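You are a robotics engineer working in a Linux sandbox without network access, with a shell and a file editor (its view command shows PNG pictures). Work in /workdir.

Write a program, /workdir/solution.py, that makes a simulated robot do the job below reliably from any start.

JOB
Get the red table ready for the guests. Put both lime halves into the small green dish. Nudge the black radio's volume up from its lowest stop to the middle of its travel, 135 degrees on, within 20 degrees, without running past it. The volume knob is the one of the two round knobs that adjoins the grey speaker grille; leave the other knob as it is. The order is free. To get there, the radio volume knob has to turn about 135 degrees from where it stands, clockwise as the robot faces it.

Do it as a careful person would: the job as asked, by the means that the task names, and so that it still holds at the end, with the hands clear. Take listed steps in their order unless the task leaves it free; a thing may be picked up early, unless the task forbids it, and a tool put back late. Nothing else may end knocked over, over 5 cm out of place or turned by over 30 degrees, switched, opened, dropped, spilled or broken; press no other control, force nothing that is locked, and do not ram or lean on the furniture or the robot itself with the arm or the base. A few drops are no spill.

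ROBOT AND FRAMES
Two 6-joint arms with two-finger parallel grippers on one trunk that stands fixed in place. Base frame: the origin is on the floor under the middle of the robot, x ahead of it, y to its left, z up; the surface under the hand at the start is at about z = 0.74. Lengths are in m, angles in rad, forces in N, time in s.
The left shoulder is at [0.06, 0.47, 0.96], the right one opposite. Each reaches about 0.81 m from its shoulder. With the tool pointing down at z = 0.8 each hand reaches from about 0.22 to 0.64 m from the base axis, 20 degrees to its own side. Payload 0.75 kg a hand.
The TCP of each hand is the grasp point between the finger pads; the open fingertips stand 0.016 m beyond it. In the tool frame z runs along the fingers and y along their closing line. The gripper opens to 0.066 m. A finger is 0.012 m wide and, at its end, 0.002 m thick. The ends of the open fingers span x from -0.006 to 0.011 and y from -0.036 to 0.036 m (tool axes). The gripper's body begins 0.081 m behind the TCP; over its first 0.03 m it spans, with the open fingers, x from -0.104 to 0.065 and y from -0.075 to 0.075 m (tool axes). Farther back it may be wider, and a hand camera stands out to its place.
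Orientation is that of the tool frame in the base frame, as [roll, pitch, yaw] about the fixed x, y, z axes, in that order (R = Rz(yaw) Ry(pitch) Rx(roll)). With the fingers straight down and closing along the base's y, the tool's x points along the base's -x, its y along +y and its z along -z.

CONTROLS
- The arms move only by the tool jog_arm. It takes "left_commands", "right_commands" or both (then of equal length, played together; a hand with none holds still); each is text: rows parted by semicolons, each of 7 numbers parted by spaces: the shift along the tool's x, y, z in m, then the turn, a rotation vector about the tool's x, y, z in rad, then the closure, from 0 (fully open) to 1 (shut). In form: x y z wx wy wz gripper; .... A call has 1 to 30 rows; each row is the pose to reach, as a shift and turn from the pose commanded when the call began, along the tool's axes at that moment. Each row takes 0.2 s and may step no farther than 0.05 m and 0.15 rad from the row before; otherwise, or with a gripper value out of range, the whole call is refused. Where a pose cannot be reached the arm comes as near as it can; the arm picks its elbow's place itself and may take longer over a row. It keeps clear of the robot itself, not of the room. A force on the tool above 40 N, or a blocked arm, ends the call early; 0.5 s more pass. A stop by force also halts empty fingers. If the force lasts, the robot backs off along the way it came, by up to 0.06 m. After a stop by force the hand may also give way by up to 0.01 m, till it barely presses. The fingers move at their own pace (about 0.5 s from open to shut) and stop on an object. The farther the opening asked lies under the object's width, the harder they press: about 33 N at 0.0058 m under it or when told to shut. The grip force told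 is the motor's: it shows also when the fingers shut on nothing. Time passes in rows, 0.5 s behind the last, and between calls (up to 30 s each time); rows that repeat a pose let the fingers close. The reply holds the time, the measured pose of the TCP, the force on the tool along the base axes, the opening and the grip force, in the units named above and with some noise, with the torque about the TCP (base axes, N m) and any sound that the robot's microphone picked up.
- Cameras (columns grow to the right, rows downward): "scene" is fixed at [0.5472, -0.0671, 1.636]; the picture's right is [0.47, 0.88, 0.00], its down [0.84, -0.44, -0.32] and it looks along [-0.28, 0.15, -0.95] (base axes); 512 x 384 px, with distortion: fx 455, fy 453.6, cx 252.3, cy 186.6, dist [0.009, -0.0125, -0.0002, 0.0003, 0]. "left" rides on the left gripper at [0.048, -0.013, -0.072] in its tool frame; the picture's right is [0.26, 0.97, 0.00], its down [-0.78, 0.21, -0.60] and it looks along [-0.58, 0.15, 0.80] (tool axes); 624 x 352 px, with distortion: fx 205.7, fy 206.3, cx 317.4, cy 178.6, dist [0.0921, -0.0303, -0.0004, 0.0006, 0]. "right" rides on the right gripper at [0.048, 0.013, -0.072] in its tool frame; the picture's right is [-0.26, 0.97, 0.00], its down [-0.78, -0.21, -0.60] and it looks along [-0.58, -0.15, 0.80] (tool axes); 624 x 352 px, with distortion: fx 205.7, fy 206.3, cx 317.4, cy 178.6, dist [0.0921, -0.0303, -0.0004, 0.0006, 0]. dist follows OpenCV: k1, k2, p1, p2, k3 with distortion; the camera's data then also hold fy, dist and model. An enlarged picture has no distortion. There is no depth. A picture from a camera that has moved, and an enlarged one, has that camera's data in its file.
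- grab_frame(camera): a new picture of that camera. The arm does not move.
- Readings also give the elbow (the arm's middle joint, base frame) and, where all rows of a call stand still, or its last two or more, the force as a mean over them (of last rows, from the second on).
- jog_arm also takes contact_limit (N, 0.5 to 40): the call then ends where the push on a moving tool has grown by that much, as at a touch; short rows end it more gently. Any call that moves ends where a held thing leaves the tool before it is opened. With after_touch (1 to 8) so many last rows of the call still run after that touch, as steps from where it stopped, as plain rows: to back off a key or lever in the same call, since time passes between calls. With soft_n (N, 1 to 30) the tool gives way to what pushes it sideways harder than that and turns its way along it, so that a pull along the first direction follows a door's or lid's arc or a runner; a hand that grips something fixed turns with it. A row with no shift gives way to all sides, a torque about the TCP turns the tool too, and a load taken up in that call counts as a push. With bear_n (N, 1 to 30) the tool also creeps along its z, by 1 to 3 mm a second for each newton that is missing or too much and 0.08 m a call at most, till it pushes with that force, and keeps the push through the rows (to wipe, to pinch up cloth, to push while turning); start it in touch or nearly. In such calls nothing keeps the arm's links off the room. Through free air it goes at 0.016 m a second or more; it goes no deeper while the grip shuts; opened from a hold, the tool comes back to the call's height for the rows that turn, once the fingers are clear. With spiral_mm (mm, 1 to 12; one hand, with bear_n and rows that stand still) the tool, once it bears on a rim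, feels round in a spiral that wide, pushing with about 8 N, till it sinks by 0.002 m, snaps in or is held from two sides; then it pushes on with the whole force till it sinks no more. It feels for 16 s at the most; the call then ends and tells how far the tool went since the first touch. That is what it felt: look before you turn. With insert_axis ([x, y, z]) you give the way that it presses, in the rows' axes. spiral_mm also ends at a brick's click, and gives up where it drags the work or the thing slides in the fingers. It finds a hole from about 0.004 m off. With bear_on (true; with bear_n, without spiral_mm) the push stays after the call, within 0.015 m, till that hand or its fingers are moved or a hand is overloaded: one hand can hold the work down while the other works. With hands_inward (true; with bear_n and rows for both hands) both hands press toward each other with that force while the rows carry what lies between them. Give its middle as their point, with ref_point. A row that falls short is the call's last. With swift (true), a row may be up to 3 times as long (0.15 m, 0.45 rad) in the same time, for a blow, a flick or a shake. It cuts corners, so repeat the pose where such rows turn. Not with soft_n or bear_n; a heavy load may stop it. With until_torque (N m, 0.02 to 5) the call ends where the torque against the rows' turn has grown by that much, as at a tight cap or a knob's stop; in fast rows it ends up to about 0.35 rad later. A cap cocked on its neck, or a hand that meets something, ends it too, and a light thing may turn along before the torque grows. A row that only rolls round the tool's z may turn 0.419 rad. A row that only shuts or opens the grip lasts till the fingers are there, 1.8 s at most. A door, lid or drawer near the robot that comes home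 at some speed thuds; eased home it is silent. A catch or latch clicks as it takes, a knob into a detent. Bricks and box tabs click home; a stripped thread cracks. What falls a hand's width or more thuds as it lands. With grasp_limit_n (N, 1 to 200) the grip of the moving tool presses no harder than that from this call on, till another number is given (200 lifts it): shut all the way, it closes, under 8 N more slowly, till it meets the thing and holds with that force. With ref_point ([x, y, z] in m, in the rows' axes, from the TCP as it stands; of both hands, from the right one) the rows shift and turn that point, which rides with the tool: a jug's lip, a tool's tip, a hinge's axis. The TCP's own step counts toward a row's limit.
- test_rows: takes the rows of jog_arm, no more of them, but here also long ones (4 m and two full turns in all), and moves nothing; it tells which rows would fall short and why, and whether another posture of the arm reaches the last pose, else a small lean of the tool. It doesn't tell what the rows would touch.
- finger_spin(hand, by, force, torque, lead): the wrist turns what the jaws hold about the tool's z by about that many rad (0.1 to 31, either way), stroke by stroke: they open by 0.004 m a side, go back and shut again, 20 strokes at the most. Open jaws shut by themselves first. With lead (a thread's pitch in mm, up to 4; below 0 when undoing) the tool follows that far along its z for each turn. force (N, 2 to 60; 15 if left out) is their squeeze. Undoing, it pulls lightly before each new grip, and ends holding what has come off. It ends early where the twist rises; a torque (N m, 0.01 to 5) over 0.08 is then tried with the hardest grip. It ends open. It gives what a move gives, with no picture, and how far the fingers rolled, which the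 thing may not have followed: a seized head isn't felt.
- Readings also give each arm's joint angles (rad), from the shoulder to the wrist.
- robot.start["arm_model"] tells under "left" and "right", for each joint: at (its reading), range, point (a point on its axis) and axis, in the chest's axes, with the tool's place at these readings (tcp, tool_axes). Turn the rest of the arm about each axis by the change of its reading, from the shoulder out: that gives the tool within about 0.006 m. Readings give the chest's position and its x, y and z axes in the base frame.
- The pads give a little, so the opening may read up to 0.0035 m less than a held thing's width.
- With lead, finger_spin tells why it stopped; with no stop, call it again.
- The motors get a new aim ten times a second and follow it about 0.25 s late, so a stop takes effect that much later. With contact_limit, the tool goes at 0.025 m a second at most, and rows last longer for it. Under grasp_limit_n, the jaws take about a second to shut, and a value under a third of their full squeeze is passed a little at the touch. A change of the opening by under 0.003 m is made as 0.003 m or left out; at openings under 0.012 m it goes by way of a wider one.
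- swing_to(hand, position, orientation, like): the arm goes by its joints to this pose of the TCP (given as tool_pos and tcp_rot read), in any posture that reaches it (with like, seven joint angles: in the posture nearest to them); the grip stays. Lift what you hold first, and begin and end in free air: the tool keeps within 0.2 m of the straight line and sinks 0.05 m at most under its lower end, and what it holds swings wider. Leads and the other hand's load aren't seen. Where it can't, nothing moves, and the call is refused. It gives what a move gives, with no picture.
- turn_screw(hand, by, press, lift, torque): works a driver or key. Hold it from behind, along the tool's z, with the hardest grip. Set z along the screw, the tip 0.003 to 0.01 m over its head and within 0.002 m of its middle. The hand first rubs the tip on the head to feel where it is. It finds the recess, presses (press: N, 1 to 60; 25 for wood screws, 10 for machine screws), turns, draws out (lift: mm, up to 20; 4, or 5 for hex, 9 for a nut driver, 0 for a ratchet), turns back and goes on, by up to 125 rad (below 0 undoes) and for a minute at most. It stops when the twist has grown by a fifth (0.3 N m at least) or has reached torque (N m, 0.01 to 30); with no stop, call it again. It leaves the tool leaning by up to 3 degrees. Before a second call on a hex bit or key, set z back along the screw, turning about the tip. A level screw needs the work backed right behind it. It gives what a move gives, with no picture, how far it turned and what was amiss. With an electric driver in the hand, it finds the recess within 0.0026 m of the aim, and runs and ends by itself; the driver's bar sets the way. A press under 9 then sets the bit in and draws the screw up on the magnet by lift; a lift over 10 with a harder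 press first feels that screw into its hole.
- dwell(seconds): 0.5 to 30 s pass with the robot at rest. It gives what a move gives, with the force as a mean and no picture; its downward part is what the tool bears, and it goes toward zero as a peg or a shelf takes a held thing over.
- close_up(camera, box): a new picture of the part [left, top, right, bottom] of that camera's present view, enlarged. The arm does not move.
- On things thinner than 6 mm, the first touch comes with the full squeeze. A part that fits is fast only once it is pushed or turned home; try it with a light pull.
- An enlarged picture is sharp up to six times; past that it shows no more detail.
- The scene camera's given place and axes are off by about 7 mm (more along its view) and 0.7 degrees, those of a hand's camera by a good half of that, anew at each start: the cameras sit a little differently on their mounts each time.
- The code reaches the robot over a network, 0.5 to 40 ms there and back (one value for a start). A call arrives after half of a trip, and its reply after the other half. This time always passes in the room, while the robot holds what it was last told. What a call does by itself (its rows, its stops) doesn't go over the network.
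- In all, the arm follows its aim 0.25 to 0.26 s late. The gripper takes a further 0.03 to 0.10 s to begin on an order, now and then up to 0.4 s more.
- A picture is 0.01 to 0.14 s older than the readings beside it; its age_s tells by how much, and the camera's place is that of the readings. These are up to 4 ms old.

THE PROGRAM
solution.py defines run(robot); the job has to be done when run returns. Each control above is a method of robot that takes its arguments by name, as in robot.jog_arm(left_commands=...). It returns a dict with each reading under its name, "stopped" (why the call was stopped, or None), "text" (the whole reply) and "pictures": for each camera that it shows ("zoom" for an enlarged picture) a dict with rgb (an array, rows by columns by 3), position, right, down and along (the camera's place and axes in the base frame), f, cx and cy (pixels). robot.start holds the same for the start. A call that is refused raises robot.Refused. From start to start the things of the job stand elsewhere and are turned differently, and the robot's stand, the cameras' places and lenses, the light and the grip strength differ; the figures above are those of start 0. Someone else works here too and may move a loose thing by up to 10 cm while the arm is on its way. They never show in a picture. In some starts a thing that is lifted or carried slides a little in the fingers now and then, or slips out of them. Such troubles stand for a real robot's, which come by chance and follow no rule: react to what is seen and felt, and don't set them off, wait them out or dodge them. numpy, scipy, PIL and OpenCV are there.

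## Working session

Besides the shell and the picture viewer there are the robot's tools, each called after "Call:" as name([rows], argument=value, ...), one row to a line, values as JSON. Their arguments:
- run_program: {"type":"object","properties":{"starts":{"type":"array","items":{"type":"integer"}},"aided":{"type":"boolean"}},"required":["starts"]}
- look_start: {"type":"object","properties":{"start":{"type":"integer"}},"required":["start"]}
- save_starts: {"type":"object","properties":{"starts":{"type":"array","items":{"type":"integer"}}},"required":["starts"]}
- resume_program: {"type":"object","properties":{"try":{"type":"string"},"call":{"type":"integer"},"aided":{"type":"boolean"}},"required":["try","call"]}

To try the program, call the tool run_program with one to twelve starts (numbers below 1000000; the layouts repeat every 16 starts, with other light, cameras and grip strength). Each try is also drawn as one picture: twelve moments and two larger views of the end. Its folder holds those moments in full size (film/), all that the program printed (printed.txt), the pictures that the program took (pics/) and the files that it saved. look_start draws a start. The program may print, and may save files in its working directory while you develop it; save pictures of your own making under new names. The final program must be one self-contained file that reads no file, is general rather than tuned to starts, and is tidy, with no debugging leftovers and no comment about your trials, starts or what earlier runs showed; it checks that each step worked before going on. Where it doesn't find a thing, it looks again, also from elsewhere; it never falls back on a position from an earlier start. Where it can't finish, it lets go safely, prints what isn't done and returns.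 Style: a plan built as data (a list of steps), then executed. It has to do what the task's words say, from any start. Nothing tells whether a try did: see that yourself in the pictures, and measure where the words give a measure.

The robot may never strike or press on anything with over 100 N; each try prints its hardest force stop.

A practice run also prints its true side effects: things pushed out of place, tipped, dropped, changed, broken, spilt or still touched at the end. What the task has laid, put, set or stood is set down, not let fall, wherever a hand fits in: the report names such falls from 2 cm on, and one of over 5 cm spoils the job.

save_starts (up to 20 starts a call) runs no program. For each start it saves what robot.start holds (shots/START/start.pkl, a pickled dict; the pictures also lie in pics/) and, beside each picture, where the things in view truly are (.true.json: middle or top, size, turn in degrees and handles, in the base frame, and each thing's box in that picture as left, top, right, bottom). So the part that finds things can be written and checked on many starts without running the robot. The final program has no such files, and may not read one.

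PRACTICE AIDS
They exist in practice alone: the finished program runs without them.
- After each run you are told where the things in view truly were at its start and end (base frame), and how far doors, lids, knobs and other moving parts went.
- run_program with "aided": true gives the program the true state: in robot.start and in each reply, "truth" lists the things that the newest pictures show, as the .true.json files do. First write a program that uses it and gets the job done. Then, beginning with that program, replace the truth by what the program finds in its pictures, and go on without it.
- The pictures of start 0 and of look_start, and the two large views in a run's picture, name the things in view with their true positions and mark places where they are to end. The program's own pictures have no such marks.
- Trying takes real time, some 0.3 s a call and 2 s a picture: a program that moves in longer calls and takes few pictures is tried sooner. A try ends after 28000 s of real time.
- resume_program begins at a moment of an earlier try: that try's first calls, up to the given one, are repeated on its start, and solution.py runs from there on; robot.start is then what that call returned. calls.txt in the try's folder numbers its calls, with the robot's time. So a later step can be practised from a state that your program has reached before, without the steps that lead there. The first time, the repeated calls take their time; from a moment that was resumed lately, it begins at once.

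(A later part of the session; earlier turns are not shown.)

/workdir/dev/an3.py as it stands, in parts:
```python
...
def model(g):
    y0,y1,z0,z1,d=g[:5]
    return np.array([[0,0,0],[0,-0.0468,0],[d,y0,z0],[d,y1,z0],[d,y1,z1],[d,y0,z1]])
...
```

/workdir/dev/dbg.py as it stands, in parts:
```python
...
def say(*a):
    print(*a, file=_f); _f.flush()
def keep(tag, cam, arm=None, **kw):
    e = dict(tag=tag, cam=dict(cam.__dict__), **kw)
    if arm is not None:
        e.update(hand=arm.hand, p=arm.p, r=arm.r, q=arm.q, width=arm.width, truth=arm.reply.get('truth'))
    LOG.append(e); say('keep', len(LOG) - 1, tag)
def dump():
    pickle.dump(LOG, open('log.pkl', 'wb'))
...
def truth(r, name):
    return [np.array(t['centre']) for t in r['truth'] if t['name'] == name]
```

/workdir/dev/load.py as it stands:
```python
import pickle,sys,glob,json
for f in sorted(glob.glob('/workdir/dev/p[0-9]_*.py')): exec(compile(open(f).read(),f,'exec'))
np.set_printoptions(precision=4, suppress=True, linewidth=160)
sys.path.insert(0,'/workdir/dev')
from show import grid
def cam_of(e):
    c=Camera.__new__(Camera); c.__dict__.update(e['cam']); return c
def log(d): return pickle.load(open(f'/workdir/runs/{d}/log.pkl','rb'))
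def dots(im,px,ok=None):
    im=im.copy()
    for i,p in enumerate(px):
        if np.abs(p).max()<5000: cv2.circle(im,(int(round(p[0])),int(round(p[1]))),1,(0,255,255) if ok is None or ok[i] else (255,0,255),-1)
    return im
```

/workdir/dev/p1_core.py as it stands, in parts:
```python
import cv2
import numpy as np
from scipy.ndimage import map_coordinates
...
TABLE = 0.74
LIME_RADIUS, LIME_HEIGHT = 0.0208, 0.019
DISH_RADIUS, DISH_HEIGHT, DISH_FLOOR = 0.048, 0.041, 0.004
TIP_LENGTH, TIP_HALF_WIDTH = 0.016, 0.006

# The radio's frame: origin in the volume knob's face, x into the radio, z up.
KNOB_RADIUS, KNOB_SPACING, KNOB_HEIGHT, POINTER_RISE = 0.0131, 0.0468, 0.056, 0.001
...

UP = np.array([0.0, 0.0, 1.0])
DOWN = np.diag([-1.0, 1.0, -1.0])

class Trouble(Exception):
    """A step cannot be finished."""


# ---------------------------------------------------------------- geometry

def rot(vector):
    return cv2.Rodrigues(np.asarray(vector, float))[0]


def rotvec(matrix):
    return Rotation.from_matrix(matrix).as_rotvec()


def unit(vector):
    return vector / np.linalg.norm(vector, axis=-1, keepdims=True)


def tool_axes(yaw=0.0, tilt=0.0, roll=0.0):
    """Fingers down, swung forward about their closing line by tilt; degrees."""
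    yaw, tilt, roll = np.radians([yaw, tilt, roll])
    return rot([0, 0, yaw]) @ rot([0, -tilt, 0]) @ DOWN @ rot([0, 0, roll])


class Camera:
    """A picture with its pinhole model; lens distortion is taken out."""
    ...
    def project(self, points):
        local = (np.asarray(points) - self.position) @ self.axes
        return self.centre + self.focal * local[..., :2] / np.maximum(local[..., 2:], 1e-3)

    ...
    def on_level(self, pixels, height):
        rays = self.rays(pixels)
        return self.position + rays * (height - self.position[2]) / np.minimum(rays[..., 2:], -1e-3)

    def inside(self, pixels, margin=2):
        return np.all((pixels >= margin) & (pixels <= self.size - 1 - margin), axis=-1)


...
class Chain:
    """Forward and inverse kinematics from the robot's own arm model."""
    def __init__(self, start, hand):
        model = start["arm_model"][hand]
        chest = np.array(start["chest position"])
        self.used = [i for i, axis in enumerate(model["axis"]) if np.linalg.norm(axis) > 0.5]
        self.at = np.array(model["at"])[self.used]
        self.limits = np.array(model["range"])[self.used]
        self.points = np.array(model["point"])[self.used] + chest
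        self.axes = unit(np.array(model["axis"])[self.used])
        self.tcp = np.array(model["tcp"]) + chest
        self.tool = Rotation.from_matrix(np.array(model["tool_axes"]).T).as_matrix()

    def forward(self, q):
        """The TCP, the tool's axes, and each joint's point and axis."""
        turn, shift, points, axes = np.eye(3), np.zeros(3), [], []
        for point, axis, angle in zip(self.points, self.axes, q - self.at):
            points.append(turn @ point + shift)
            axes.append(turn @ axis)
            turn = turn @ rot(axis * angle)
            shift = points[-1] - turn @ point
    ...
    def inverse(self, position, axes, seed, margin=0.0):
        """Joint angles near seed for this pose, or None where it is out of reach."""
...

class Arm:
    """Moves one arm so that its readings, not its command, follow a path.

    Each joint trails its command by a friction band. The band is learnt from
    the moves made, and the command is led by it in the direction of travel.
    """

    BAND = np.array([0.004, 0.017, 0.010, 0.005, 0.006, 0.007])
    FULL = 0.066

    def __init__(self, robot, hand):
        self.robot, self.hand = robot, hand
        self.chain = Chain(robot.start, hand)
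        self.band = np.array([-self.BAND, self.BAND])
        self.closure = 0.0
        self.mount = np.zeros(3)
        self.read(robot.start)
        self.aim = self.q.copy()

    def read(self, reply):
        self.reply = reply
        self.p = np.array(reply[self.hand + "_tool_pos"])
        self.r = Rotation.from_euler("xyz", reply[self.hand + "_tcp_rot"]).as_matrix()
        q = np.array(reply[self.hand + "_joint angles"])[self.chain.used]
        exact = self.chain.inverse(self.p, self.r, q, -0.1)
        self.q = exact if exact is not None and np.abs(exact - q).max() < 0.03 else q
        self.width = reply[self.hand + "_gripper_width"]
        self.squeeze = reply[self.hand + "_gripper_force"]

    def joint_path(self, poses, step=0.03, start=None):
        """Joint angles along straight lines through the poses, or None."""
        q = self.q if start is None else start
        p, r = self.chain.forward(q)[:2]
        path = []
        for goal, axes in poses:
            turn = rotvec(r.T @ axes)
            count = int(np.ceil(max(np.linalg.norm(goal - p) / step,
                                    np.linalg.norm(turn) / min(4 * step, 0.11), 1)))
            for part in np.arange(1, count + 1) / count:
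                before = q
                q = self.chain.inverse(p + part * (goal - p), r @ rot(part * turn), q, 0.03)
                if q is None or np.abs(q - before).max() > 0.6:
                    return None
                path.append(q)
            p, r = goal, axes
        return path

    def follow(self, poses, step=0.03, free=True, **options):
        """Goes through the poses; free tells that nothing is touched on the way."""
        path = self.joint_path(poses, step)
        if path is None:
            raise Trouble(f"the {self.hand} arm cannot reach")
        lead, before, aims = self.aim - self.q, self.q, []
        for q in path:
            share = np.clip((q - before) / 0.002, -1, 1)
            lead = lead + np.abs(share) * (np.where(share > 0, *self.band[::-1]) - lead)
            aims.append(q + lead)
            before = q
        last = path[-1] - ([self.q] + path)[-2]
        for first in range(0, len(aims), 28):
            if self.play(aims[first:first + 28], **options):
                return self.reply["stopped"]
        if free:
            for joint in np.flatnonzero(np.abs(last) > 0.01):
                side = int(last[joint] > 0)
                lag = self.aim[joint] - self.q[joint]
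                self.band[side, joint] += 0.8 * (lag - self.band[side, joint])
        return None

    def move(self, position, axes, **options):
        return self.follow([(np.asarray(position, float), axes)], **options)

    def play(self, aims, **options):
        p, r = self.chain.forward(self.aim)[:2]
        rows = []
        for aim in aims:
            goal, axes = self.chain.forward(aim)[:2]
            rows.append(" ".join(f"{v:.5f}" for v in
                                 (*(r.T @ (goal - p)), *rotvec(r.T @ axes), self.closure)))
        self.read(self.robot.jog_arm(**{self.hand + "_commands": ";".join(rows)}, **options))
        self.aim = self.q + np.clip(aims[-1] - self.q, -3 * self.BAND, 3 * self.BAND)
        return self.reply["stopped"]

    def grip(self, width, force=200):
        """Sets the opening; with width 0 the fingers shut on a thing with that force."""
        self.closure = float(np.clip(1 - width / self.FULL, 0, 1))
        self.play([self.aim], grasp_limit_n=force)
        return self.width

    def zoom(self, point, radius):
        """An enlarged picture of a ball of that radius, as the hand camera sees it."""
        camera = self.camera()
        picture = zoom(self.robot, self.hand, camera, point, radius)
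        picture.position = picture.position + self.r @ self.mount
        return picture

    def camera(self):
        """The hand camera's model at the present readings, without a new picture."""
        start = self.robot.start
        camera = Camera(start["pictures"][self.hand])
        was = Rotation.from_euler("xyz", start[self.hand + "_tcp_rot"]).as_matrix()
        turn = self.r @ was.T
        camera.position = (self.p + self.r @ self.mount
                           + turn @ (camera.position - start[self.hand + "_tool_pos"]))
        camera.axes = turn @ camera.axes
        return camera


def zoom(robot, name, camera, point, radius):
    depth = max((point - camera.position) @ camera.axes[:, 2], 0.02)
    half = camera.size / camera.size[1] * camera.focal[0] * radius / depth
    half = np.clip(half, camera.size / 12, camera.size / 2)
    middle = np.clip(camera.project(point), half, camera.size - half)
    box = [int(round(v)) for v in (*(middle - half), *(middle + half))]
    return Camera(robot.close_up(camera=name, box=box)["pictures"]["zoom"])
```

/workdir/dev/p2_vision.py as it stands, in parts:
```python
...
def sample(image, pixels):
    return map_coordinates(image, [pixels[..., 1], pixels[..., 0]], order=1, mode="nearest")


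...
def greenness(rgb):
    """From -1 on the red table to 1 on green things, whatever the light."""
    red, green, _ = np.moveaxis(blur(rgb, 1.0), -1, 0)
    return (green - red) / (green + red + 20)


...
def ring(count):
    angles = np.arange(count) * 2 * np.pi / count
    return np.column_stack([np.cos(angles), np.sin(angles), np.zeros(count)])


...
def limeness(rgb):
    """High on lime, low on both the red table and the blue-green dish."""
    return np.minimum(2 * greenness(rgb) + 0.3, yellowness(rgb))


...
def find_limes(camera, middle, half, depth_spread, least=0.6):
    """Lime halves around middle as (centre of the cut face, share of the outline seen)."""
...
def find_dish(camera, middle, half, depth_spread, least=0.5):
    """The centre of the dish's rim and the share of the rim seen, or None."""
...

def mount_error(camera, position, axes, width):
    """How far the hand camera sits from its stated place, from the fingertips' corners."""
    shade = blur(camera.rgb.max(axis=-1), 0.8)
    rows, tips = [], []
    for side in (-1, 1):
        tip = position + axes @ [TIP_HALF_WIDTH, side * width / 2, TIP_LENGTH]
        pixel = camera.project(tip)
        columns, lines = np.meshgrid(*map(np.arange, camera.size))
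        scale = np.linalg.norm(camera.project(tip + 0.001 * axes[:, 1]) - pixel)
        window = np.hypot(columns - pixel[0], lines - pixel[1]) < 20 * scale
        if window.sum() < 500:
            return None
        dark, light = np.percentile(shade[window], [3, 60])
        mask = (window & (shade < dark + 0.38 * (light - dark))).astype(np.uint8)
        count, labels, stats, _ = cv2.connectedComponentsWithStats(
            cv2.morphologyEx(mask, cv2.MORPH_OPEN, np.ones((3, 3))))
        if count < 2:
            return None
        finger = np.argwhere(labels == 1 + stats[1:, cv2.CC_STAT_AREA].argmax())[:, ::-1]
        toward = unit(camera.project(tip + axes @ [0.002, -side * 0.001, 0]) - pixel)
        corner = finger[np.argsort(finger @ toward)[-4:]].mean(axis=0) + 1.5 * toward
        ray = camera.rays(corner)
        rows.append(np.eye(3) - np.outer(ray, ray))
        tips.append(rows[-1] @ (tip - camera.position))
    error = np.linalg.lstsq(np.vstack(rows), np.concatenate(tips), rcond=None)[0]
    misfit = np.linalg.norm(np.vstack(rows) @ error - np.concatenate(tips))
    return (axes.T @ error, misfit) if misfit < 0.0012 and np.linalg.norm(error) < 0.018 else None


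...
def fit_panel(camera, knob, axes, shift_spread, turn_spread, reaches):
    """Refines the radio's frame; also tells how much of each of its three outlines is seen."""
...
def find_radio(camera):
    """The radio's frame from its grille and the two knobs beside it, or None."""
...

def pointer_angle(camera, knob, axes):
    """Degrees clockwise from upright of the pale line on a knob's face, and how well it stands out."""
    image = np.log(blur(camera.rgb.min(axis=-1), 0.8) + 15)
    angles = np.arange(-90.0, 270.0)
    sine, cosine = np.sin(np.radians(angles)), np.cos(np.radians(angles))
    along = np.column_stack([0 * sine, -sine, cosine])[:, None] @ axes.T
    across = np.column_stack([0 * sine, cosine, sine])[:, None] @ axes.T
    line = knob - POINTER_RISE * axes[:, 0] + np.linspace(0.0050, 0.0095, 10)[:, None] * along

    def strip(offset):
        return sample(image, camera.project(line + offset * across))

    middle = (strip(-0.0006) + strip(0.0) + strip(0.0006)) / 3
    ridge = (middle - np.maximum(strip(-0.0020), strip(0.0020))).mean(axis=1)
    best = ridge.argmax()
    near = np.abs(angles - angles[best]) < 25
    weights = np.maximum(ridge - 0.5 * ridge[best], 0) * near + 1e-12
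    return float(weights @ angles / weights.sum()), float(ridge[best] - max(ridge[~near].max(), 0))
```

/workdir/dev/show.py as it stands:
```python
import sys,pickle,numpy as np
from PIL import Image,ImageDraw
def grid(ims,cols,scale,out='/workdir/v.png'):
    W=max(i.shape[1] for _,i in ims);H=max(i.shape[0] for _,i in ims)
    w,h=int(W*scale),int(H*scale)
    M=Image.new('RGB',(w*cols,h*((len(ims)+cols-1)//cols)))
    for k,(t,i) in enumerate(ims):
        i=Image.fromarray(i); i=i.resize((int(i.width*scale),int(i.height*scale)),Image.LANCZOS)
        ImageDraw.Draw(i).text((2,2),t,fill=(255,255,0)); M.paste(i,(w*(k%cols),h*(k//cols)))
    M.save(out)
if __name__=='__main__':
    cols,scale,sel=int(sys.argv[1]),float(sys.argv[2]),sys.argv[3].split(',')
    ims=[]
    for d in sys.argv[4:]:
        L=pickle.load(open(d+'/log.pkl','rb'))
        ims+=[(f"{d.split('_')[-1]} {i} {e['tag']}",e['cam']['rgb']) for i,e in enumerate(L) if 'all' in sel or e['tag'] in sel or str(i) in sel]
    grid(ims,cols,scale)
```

View /workdir/v.png

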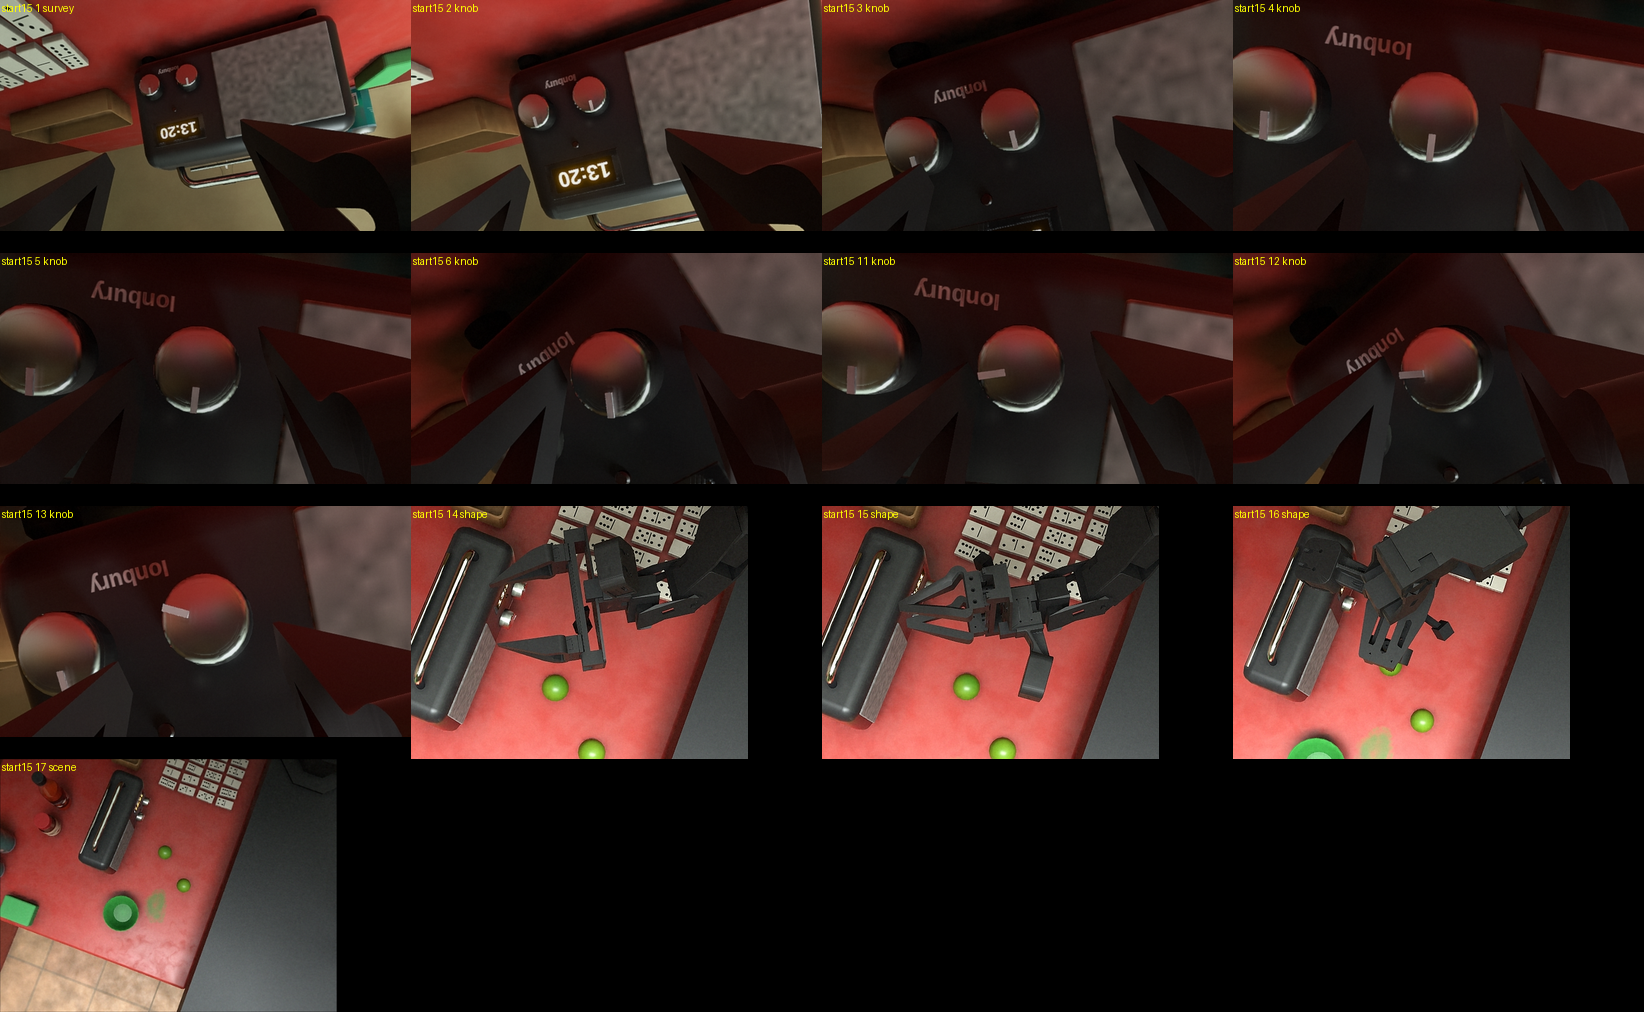

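```bash
cd /workdir; cat > dev/an6.py <<'E'
exec(open('dev/load.py').read())
L=log('006_start15'); out=[]
for i,(a,b) in zip((14,15,16),((1,2),(0,2),(0,1))):
    e=L[i]; c=cam_of(e)
    s=np.arange(-0.24,0.14,0.0006); t=np.arange(-0.14,0.14,0.0006)
    if i==16: s=t
    base=e['p']-(0.1*e['r'][:,2] if i==16 else 0)
    P=base+s[None,:,None]*e['r'][:,b]+t[:,None,None]*e['r'][:,a]
    px=c.project(P).astype(np.float32); im=cv2.remap(c.rgb,px[...,0],px[...,1],1)
    im=(255*(im/255.)**0.6).astype(np.uint8)
    for v in np.arange(-0.24,0.14,0.02):
        x=int((v-s[0])/0.0006); y=int((v-t[0])/0.0006)
        col=(255,255,0) if abs(v)<1e-6 else (0,255,255)
        cv2.line(im,(x,0),(x,6 if abs(round(v/0.1)*0.1-v)>1e-6 else 999),col,1); cv2.line(im,(0,y),(6 if abs(round(v/0.1)*0.1-v)>1e-6 else 999,y),col,1)
    out.append((f'rows {"xyz"[a]} cols {"xyz"[b]}',im[:,:480]))
grid(out,3,1)
for i in (1,2,3,4,6,10,15):
    s=pickle.load(open(f'shots/{i}/start.pkl','rb')); c=Camera(s['pictures']['scene'])
    print(i,c.position)
c=cam_of(L[17]); print([c.on_level(np.array(p)/0.66,z) for z in (0.82,0.86,0.9) for p in ([268,0],[184,252])])
c=Camera(pickle.load(open('shots/10/start.pkl','rb'))['pictures']['scene']); print([c.on_level(np.array(p,float),z) for z in (0.82,0.86,0.9) for p in ([0,186],[500,107])])
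c=Camera(pickle.load(open('shots/4/start.pkl','rb'))['pictures']['scene']); print([c.on_level(np.array(p,float),z) for z in (0.82,0.86,0.9) for p in ([0,264],[511,210])])
E
python3 dev/an6.py
```

```text
1 [ 0.1838 -0.1655  1.679 ]
2 [0.4668 0.061  1.6945]
3 [ 0.3168 -0.1323  2.0393]
4 [-0.0246  0.0781  1.6334]
6 [ 0.2806 -0.0425  1.6965]
10 [ 0.5253 -0.0467  1.6563]
15 [0.3033 0.0528 1.6616]
[array([ 0.1789, -0.416 ,  0.82  ]), array([0.1597, 0.3056, 0.82  ]), array([ 0.1848, -0.3937,  0.86  ]), array([0.1666, 0.2936, 0.86  ]), array([ 0.1907, -0.3714,  0.9   ]), array([0.1734, 0.2816, 0.9   ])]
[array([ 0.1919, -0.4657,  0.82  ]), array([0.1978, 0.5057, 0.82  ]), array([ 0.2079, -0.4457,  0.86  ]), array([0.2135, 0.4793, 0.86  ]), array([ 0.2238, -0.4257,  0.9   ]), array([0.2292, 0.4529, 0.9   ])]
[array([0.1925, 0.4463, 0.82  ]), array([ 0.1727, -0.3705,  0.82  ]), array([0.1819, 0.4282, 0.86  ]), array([ 0.163 , -0.3484,  0.86  ]), array([0.1712, 0.4101, 0.9   ]), array([ 0.1533, -0.3264,  0.9   ])]
```

View /workdir/v.png

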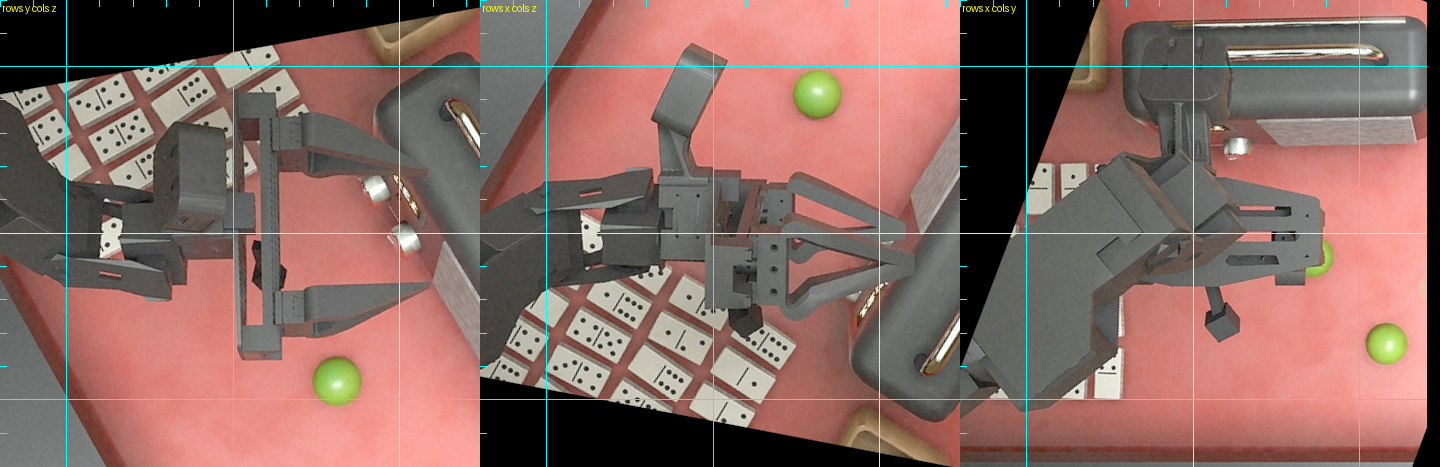

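```bash
cd /workdir; cat dev/p1_core.py dev/p2_vision.py dev/dbg.py - > solution.py <<'E'
def run(robot):
  try:
    s=robot.start
    R=Arm(robot,'right'); L=Arm(robot,'left')
    limes=sorted(truth(s,'lime half'),key=lambda p:-p[1]); dish=truth(s,'lime dish')[0]
    R.move([0.27,-0.42,1.03],tool_axes())
    ax=tool_axes(-20); lime=limes[0]-[0,0,0.01]
    L.move(lime+[0,0,0.12],ax)
    c=L.zoom(L.p+0.016*L.r[:,2],0.03); L.mount=mount_error(c,L.p,L.r,L.width)[0]
    for h in (0.03,0.002):
        lime=find_limes(L.zoom(lime,0.05),lime,0.06,0.03)[0][0]
        L.move(lime+[0,0,0.016+h],ax,step=0.015)
    L.grip(0,6)
    L.move(L.p+[0,0,0.1],ax)
    a2=tool_axes(-10,75)
    L.move(dish+[-0.11,0.03,0.075],a2)
    keep('side',L.zoom(dish,0.05),L)
    a2=tool_axes(-80,100)
    L.follow([(np.array([0.4,0.1,0.92]),tool_axes(-50,75)),(np.array([0.4,0.02,0.87]),a2)])
    L.grip(0.066)
    robot.dwell(seconds=2)
    L.follow([(np.array([0.4,0.1,0.95]),tool_axes(-50,60)),(np.array([0.3,0.4,1.0]),tool_axes())])
    r=robot.grab_frame(camera='scene'); sc=Camera(r['pictures']['scene']); keep('scene',sc,L)
    say([t for t in r['truth'] if t['name']=='lime half'])
    for t in r['truth']:
        if t['name']=='lime half' and np.linalg.norm(np.array(t['centre'])-limes[1])>0.01:
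            p=np.array(t['centre'])
            keep('flip',zoom(robot,'scene',sc,p,0.08),L,at=p)
            L.move(p+[0,0,0.1],tool_axes(-20,10)); keep('flip',L.zoom(p,0.05),L,at=p)
            L.move(p+[0,0,0.04],tool_axes(-20,10)); keep('flip',L.zoom(p,0.04),L,at=p)
  finally:
    dump()
E
```

```text
(no output)
```

Call:
run_program(starts=[8], aided=true)

```text
start 8: the program crashed; ended at 19 s after 11 calls; force stops 0; side effects: none; picture: runs/007_start8/film.png
truly, at the start (base frame, m): lime half middle [0.327, 0.095, 0.75], turned -102.0 degrees; lime dish middle [0.552, 0.196, 0.76], turned 38.0 degrees; lime half middle [0.338, 0.179, 0.75], turned -76.0 degrees; radio volume knob middle [0.561, -0.152, 0.796], turned to 0.0 degrees (shut 0.0, open 270.0); domino 0-4 middle [0.35, -0.286, 0.744], turned 92.0 degrees; radio tuning knob middle [0.561, -0.199, 0.796], turned to 0.0 degrees (shut 0.0, open 270.0); domino 3-3 middle [0.41, -0.286, 0.744], turned 87.0 degrees; radio middle [0.612, -0.1, 0.836], turned -90.0 degrees; domino 4-6 middle [0.35, -0.32, 0.744], turned 94.0 degrees; domino 1-6 middle [0.41, -0.32, 0.744], turned 89.0 degrees; domino 1-3 middle [0.47, -0.286, 0.744], turned 91.0 degrees; domino 0-0 middle [0.35, -0.354, 0.744], turned 87.0 degrees
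truly, at the end (base frame, m): lime half middle [0.327, 0.095, 0.75], turned -102.0 degrees; lime dish middle [0.5, 0.176, 0.76], turned 38.0 degrees; lime half middle [0.338, 0.18, 0.75], turned -76.0 degrees; radio volume knob middle [0.561, -0.152, 0.796], turned to 0.0 degrees (shut 0.0, open 270.0); domino 2-6 middle [0.35, -0.422, 0.744], turned 91.0 degrees; domino 2-4 middle [0.35, -0.388, 0.744], turned 89.0 degrees; domino 3-5 middle [0.35, -0.456, 0.744], turned 93.0 degrees; domino 0-0 middle [0.35, -0.354, 0.744], turned 87.0 degrees; domino 0-3 middle [0.35, -0.49, 0.744], turned 86.0 degrees; domino 4-6 middle [0.35, -0.32, 0.744], turned 94.0 degrees; domino 2-5 middle [0.41, -0.422, 0.744], turned 86.0 degrees; domino 3-4 middle [0.41, -0.388, 0.744], turned 93.0 degrees; domino 2-3 middle [0.41, -0.456, 0.744], turned 88.0 degrees; domino 4-5 middle [0.41, -0.354, 0.744], turned 91.0 degrees; domino 0-4 middle [0.35, -0.286, 0.744], turned 92.0 degrees; domino 1-1 middle [0.41, -0.49, 0.744], turned 90.0 degrees
truly, parts that move: radio volume knob turns from 0 (shut) to 270 (open) degrees: 0 at the start, 0 to 0 on the way, 0 at the end; radio tuning knob turns from 0 (shut) to 270 (open) degrees: 0 at the start, 0 to 0 on the way, 0 at the end
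Traceback (most recent call last):
  File "solution.py", line 547, in run
    L.follow([(np.array([0.4,0.1,0.92]),tool_axes(-50,75)),(np.array([0.4,0.02,0.87]),a2)])
    ~~~~~~~~^^^^^^^^^^^^^^^^^^^^^^^^^^^^^^^^^^^^^^^^^^^^^^^^^^^^^^^^^^^^^^^^^^^^^^^^^^^^^^^
  File "solution.py", line 519, in follow
    s = _follow(self, poses, *a, **k)
  File "solution.py", line 169, in follow
    raise Trouble(f"the {self.hand} arm cannot reach")
<run_path>.Trouble: the left arm cannot reach
```

```bash
cd /workdir; cat runs/007_start8/log.txt | sed "s/  */ /g" | cut -c1-150; python3 dev/show.py 2 1 all runs/007_start8
```

```text
right 3.0 to [ 0.27 -0.42 1.03] err [-3.1 2.8 -0.9] [1.2 0. 0.4] F [11.1, 3.3, 5.8] w 0.0659 0.0 {}
left 5.3 to [0.338 0.179 0.86 ] err [-3.2 2. -2.4] [ 1. 0.5 -0. ] F [-2.0, 3.0, 3.8] w 0.0659 0.0 {}
left 7.2 to [0.3479 0.1877 0.7819] err [ 1.1 0.1 -0.7] [ 0. -0.1 -0.4] F [1.4, -2.8, 5.7] w 0.0659 0.0 {}
left 8.2 to [0.3426 0.1813 0.7548] err [2.6 1.1 3.1] [-0.3 -0.5 0.8] F [-1.5, 5.8, 16.5] w 0.0659 0.1 {}
left 14.4 grip (0, 6) {} 0.0581 5.3 None [0.3467 0.1861 0.7575]
left 15.7 to [0.3467 0.1861 0.8575] err [ 0.2 -1. -3.1] [ 0.4 0.5 -0.1] F [-1.8, 0.5, -8.7] w 0.0444 0.0 {}
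left 18.9 to [0.442 0.226 0.835] err [ 0.3 1.5 -4.6] [1. 1. 0.2] F [-6.7, 4.7, 8.6] w 0.0 1.3 {}
keep 0 side
```

View /workdir/v.png

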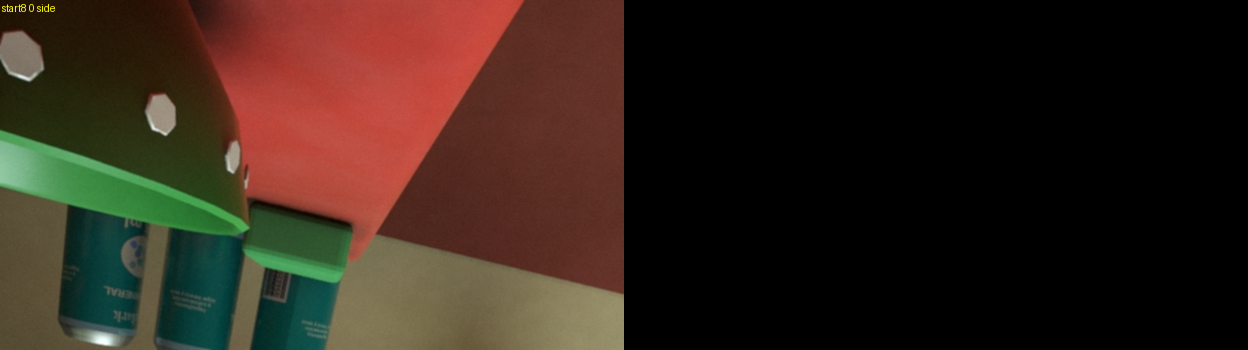

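```bash
cd /workdir; python3 - <<'E'
s=open('/workdir/dev/p1_core.py').read()
i=s.index('class Arm:')
s=s[:i]+'''class Arm:
    """One arm with its hand and hand camera.

    Each joint trails its command by a friction band. The band is learnt from
    the moves made, and the command leads by it in the direction of travel.
    twist is how the hand is truly turned from its reading, and mount is how
    far its camera sits from the stated place; both are found from pictures.
    """

    BAND = np.array([0.004, 0.017, 0.010, 0.005, 0.006, 0.007])

    def __init__(self, robot, hand):
        self.robot, self.hand = robot, hand
        self.side = 1.0 if hand == "left" else -1.0
        self.chain = Chain(robot.start, hand)
        self.band = np.array([-self.BAND, self.BAND])
        self.twist, self.mount = np.eye(3), None
        self.closure, self.load = 0.0, None
        self.read(robot.start)
        self.aim = self.q.copy()
        self.lens = Camera(robot.start["pictures"][hand])
        self.lens_place = self.r.T @ (self.lens.position - self.p)
        self.lens_axes = self.r.T @ self.lens.axes

    def read(self, reply):
        self.reply = reply
        self.p = np.array(reply[self.hand + "_tool_pos"])
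        read = Rotation.from_euler("xyz", reply[self.hand + "_tcp_rot"]).as_matrix()
        self.r = read @ self.twist
        q = np.array(reply[self.hand + "_joint angles"])[self.chain.used]
        exact = self.chain.inverse(self.p, read, q, -0.1)
        self.q = exact if exact is not None and np.abs(exact - q).max() < 0.03 else q
        self.width = reply[self.hand + "_gripper_width"]

    def joint_path(self, poses, step=0.03):
        """Joint angles along straight lines through the poses, or None if out of reach."""
        q, p, r, path = self.q, self.p, self.r, []
        for goal, axes in poses:
            turn = rotvec(r.T @ axes)
            count = int(np.ceil(max(np.linalg.norm(goal - p) / step,
                                    np.linalg.norm(turn) / min(4 * step, 0.1), 1)))
            for part in np.arange(1, count + 1) / count:
                before = q
                q = self.chain.inverse(p + part * (goal - p), r @ rot(part * turn) @ self.twist.T, q, 0.03)
                if q is None or np.abs(q - before).max() > 0.6:
                    return None
                path.append(q)
            p, r = goal, axes
        return path

    def follow(self, poses, step=0.03, free=True):
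        """Goes through the poses; free tells that nothing is touched on the way."""
        path = self.joint_path(poses, step)
        if path is None:
            raise Trouble(f"the {self.hand} arm cannot reach")
        lead, before, aims = self.aim - self.q, self.q, []
        for q in path:
            last, before = q - before, q
            share = np.minimum(np.abs(last) / 0.003, 1)
            lead = lead + share * (np.where(last > 0, self.band[1], self.band[0]) - lead)
            aims.append(q + lead)
        for first in range(0, len(aims), 30):
            self.play(aims[first:first + 30])
        if free:
            for joint in np.flatnonzero(np.abs(last) > 0.006):
                side = int(last[joint] > 0)
                self.band[side, joint] += 0.8 * (self.aim[joint] - self.q[joint] - self.band[side, joint])

    def move(self, position, axes, step=0.03, within=0.01):
        """A move through free air, repeated until the readings are that near."""
        for _ in range(4):
            self.follow([(position, axes)], step)
            if np.linalg.norm(self.p - position) < within:
                return

    def play(self, aims, **options):
        p, r = self.chain.forward(self.aim)[:2]
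        rows = []
        for aim in aims:
            goal, axes = self.chain.forward(aim)[:2]
            row = (*(r.T @ (goal - p)), *rotvec(r.T @ axes), self.closure)
            rows.append(" ".join(f"{value:.5f}" for value in row))
        self.read(self.robot.jog_arm(**{self.hand + "_commands": ";".join(rows)}, **options))
        self.aim = aims[-1]
        if self.reply["stopped"] or np.abs(self.aim - self.q).max() > 0.12:
            self.aim, self.band = self.q.copy(), np.array([-self.BAND, self.BAND])
            raise Stopped(f"the {self.hand} arm stopped: {self.reply['stopped'] or 'it fell short'}")

    def grip(self, width, force=200):
        """Sets the opening; with width 0 the fingers shut on a thing with that force."""
        self.closure = float(np.clip(1 - width / OPEN, 0, 1))
        self.play([self.aim], grasp_limit_n=force)

    def aimed(self, camera):
        """Gives a picture of the hand camera the place and axes that it truly has."""
        offset = 0 if self.mount is None else self.mount
        camera.position = self.p + self.r @ (self.lens_place + offset)
        camera.axes = self.r @ self.lens_axes
        return camera

    def look(self, point, radius):
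        return self.aimed(zoom(self.robot, self.hand, self.aimed(self.lens), point, radius))

    def learn_twist(self, first, second):
        """From two sightings (TCP, thing) of one thing at rest; returns the turn this makes."""
        true = second[0] - first[0]
        seen = (first[1] - first[0]) - (second[1] - second[0])
        turn = rot(np.cross(unit(seen), unit(true)))
        twist = self.twist @ self.r.T @ turn @ self.r
        if (np.linalg.norm(true) < 0.04 or abs(np.linalg.norm(seen) / np.linalg.norm(true) - 1) > 0.1
                or seen @ true < 0 or np.linalg.norm(rotvec(twist)) > 0.15):
            return np.eye(3)
        self.twist = twist
        self.read(self.reply)
        return turn


def zoom(robot, name, camera, point, radius):
    """An enlarged picture that holds a ball of that radius about the point."""
    depth = max((point - camera.position) @ camera.axes[:, 2], 0.02)
    half = camera.size / camera.size[1] * camera.focal[0] * radius / depth
    half = np.clip(half, camera.size / 12, camera.size / 2)
    middle = np.clip(camera.project(point), half, camera.size - half)
    box = [int(round(value)) for value in (*(middle - half), *(middle + half))]
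    return Camera(robot.close_up(camera=name, box=box)["pictures"]["zoom"])
'''
s=s.replace('''class Trouble(Exception):
    """A step cannot be finished."""
''','''class Trouble(Exception):
    """A step cannot be finished as it was begun."""


class Stopped(Trouble):
    """The robot ended a move early."""
''')
s=s.replace('''TIP_LENGTH, TIP_HALF_WIDTH = 0.016, 0.006
''','''DISH_WALL = ([0.024, 0.031, 0.040, 0.0445], [0.004, 0.011, 0.026, 0.041])  # radii, heights
OPEN, TIP_LENGTH, TIP_HALF_WIDTH = 0.066, 0.016, 0.006
LIME_FORCE, KNOB_FORCE = 6, 12
VOLUME_TURN = 135.0
''').replace("DISH_RADIUS, DISH_HEIGHT, DISH_FLOOR = 0.048, 0.041, 0.004","DISH_RADIUS, DISH_HEIGHT = 0.048, 0.041")
s=s.replace('''        self.tool = Rotation.from_matrix(np.array(model["tool_axes"]).T).as_matrix()
''','''        self.tool = Rotation.from_matrix(np.array(model["tool_axes"]).T).as_matrix()
        self.shoulder, elbow, _, wrist = self.points[1:5]
        self.stretch = np.linalg.norm(elbow - self.shoulder) + np.linalg.norm(wrist - elbow)
        self.hand_length = np.linalg.norm(self.tcp - wrist)

    def slack(self, position, axes):
        """How much farther the arm could stretch from this pose."""
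        return self.stretch - np.linalg.norm(position - self.hand_length * axes[:, 2] - self.shoulder)
''')
s=s.replace('''import cv2
''','''from dataclasses import dataclass
from itertools import product

import cv2
''',1)
open('/workdir/dev/p1_core.py','w').write(s)
s=open('/workdir/dev/p2_vision.py').read()
s=s.replace('''def mount_error(''','''def limes_in_dish(camera, rim):
    """How many halves the lime colour within the rim makes up."""
    image = limeness(camera.rgb)
    steps = np.arange(-0.05, 0.05, 0.001)
    grid = np.stack(np.meshgrid(steps, steps, [0.0]), -1)[:, :, 0]
    pixels = camera.project(rim + grid - 0.025 * UP)
    within = np.linalg.norm(camera.on_level(pixels, rim[2]) - rim, axis=-1) < 0.9 * DISH_RADIUS
    wall = np.percentile(sample(image, camera.project(rim + ring(48) * 0.85 * DISH_RADIUS)), 40)
    mask = ((sample(image, pixels) > wall + 0.22) & within & camera.inside(pixels)).astype(np.uint8)
    mask = cv2.morphologyEx(mask, cv2.MORPH_OPEN, np.ones((4, 4)))
    patches = cv2.findContours(mask, cv2.RETR_EXTERNAL, cv2.CHAIN_APPROX_SIMPLE)[0]
    area = sum(cv2.contourArea(cv2.convexHull(patch)) for patch in patches) * 1e-6
    return int(np.searchsorted([0.4, 1.25], area / (np.pi * LIME_RADIUS ** 2)))


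def mount_error(''')
s=s.replace("return (axes.T @ error, misfit) if misfit","return axes.T @ error if misfit")
s=s.replace('''def pointer_angle(camera, knob, axes):
    """Degrees clockwise from upright of the pale line on a knob's face, and how well it stands out."""
''','''def pointer_angle(camera, knob, axes):
    """Degrees clockwise from upright of the pale line on a knob's face, or None."""
''').replace('''    return float(weights @ angles / weights.sum()), float(ridge[best] - max(ridge[~near].max(), 0))''','''    distinct = ridge[best] - max(ridge[~near].max(), 0) > 0.12
    return float(weights @ angles / weights.sum()) if distinct else None''')
open('/workdir/dev/p2_vision.py','w').write(s)
E
cat > dev/p3_room.py <<'E'


# --------------------------------------------------------------- clearance

def box_points(low, high):
    sides = [np.linspace(a, b, int(np.ceil((b - a) / 0.028)) + 1) for a, b in zip(low, high)]
    return np.array(list(product(*sides)))


def box_distance(points, low, high):
    beyond = np.maximum(low - points, points - high)
    return np.linalg.norm(np.maximum(beyond, 0), axis=1) + np.minimum(beyond.max(axis=1), 0)


def finger_points(width):
    """Corners of the tapering fingers in the tool frame."""
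    return np.array([(edge * (TIP_HALF_WIDTH + 0.37 * back),
                      side * (width / 2 + outer * (0.002 + 0.42 * back)), TIP_LENGTH - back)
                     for back in np.arange(0, 0.067, 0.006)
                     for edge, side, outer in product((-1, 1), (-1, 1), (0, 1))])


HAND_BODY = np.vstack([box_points(*box) for box in (
    ((-0.030, -0.078, -0.097), (0.030, 0.078, -0.072)),
    ((0.030, -0.025, -0.090), (0.065, 0.025, -0.060)),
    ((-0.115, -0.028, -0.135), (-0.030, 0.028, -0.085)),
    ((-0.035, -0.035, -0.240), (0.035, 0.035, -0.100)))])
RADIO_BOXES = np.array([((0.013, -0.078, -0.060), (0.102, 0.182, 0.096)),
                        ((-0.001, -0.062, -0.015), (0.016, 0.015, 0.015)),
                        ((0.048, -0.040, 0.090), (0.070, 0.145, 0.137))])
TRUNK_BOX = np.array([(-0.5, -0.7, 0.0), (0.185, 0.7, 0.83)])


class Room:
    """Where the things were last seen, and how much room a hand has among them."""

    def __init__(self):
        self.radio = self.dish = None
        self.limes = []

    def clearance(self, position, axes, width, spare=()):
        """The hand's least distance from all but the things at spare, less what is unsure."""
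        points = position + np.vstack([HAND_BODY, finger_points(width)]) @ axes.T
        gaps = [box_distance(points, *TRUNK_BOX).min()]
        if self.radio is not None:
            local = (points - self.radio[0]) @ self.radio[1]
            gaps += [box_distance(local, *box).min() - 0.02 for box in RADIO_BOXES]
        things = [(lime, LIME_RADIUS, LIME_HEIGHT) for lime in self.limes]
        if self.dish is not None:
            things.append((self.dish, DISH_RADIUS + 0.004, DISH_HEIGHT))
        for centre, radius, height in things:
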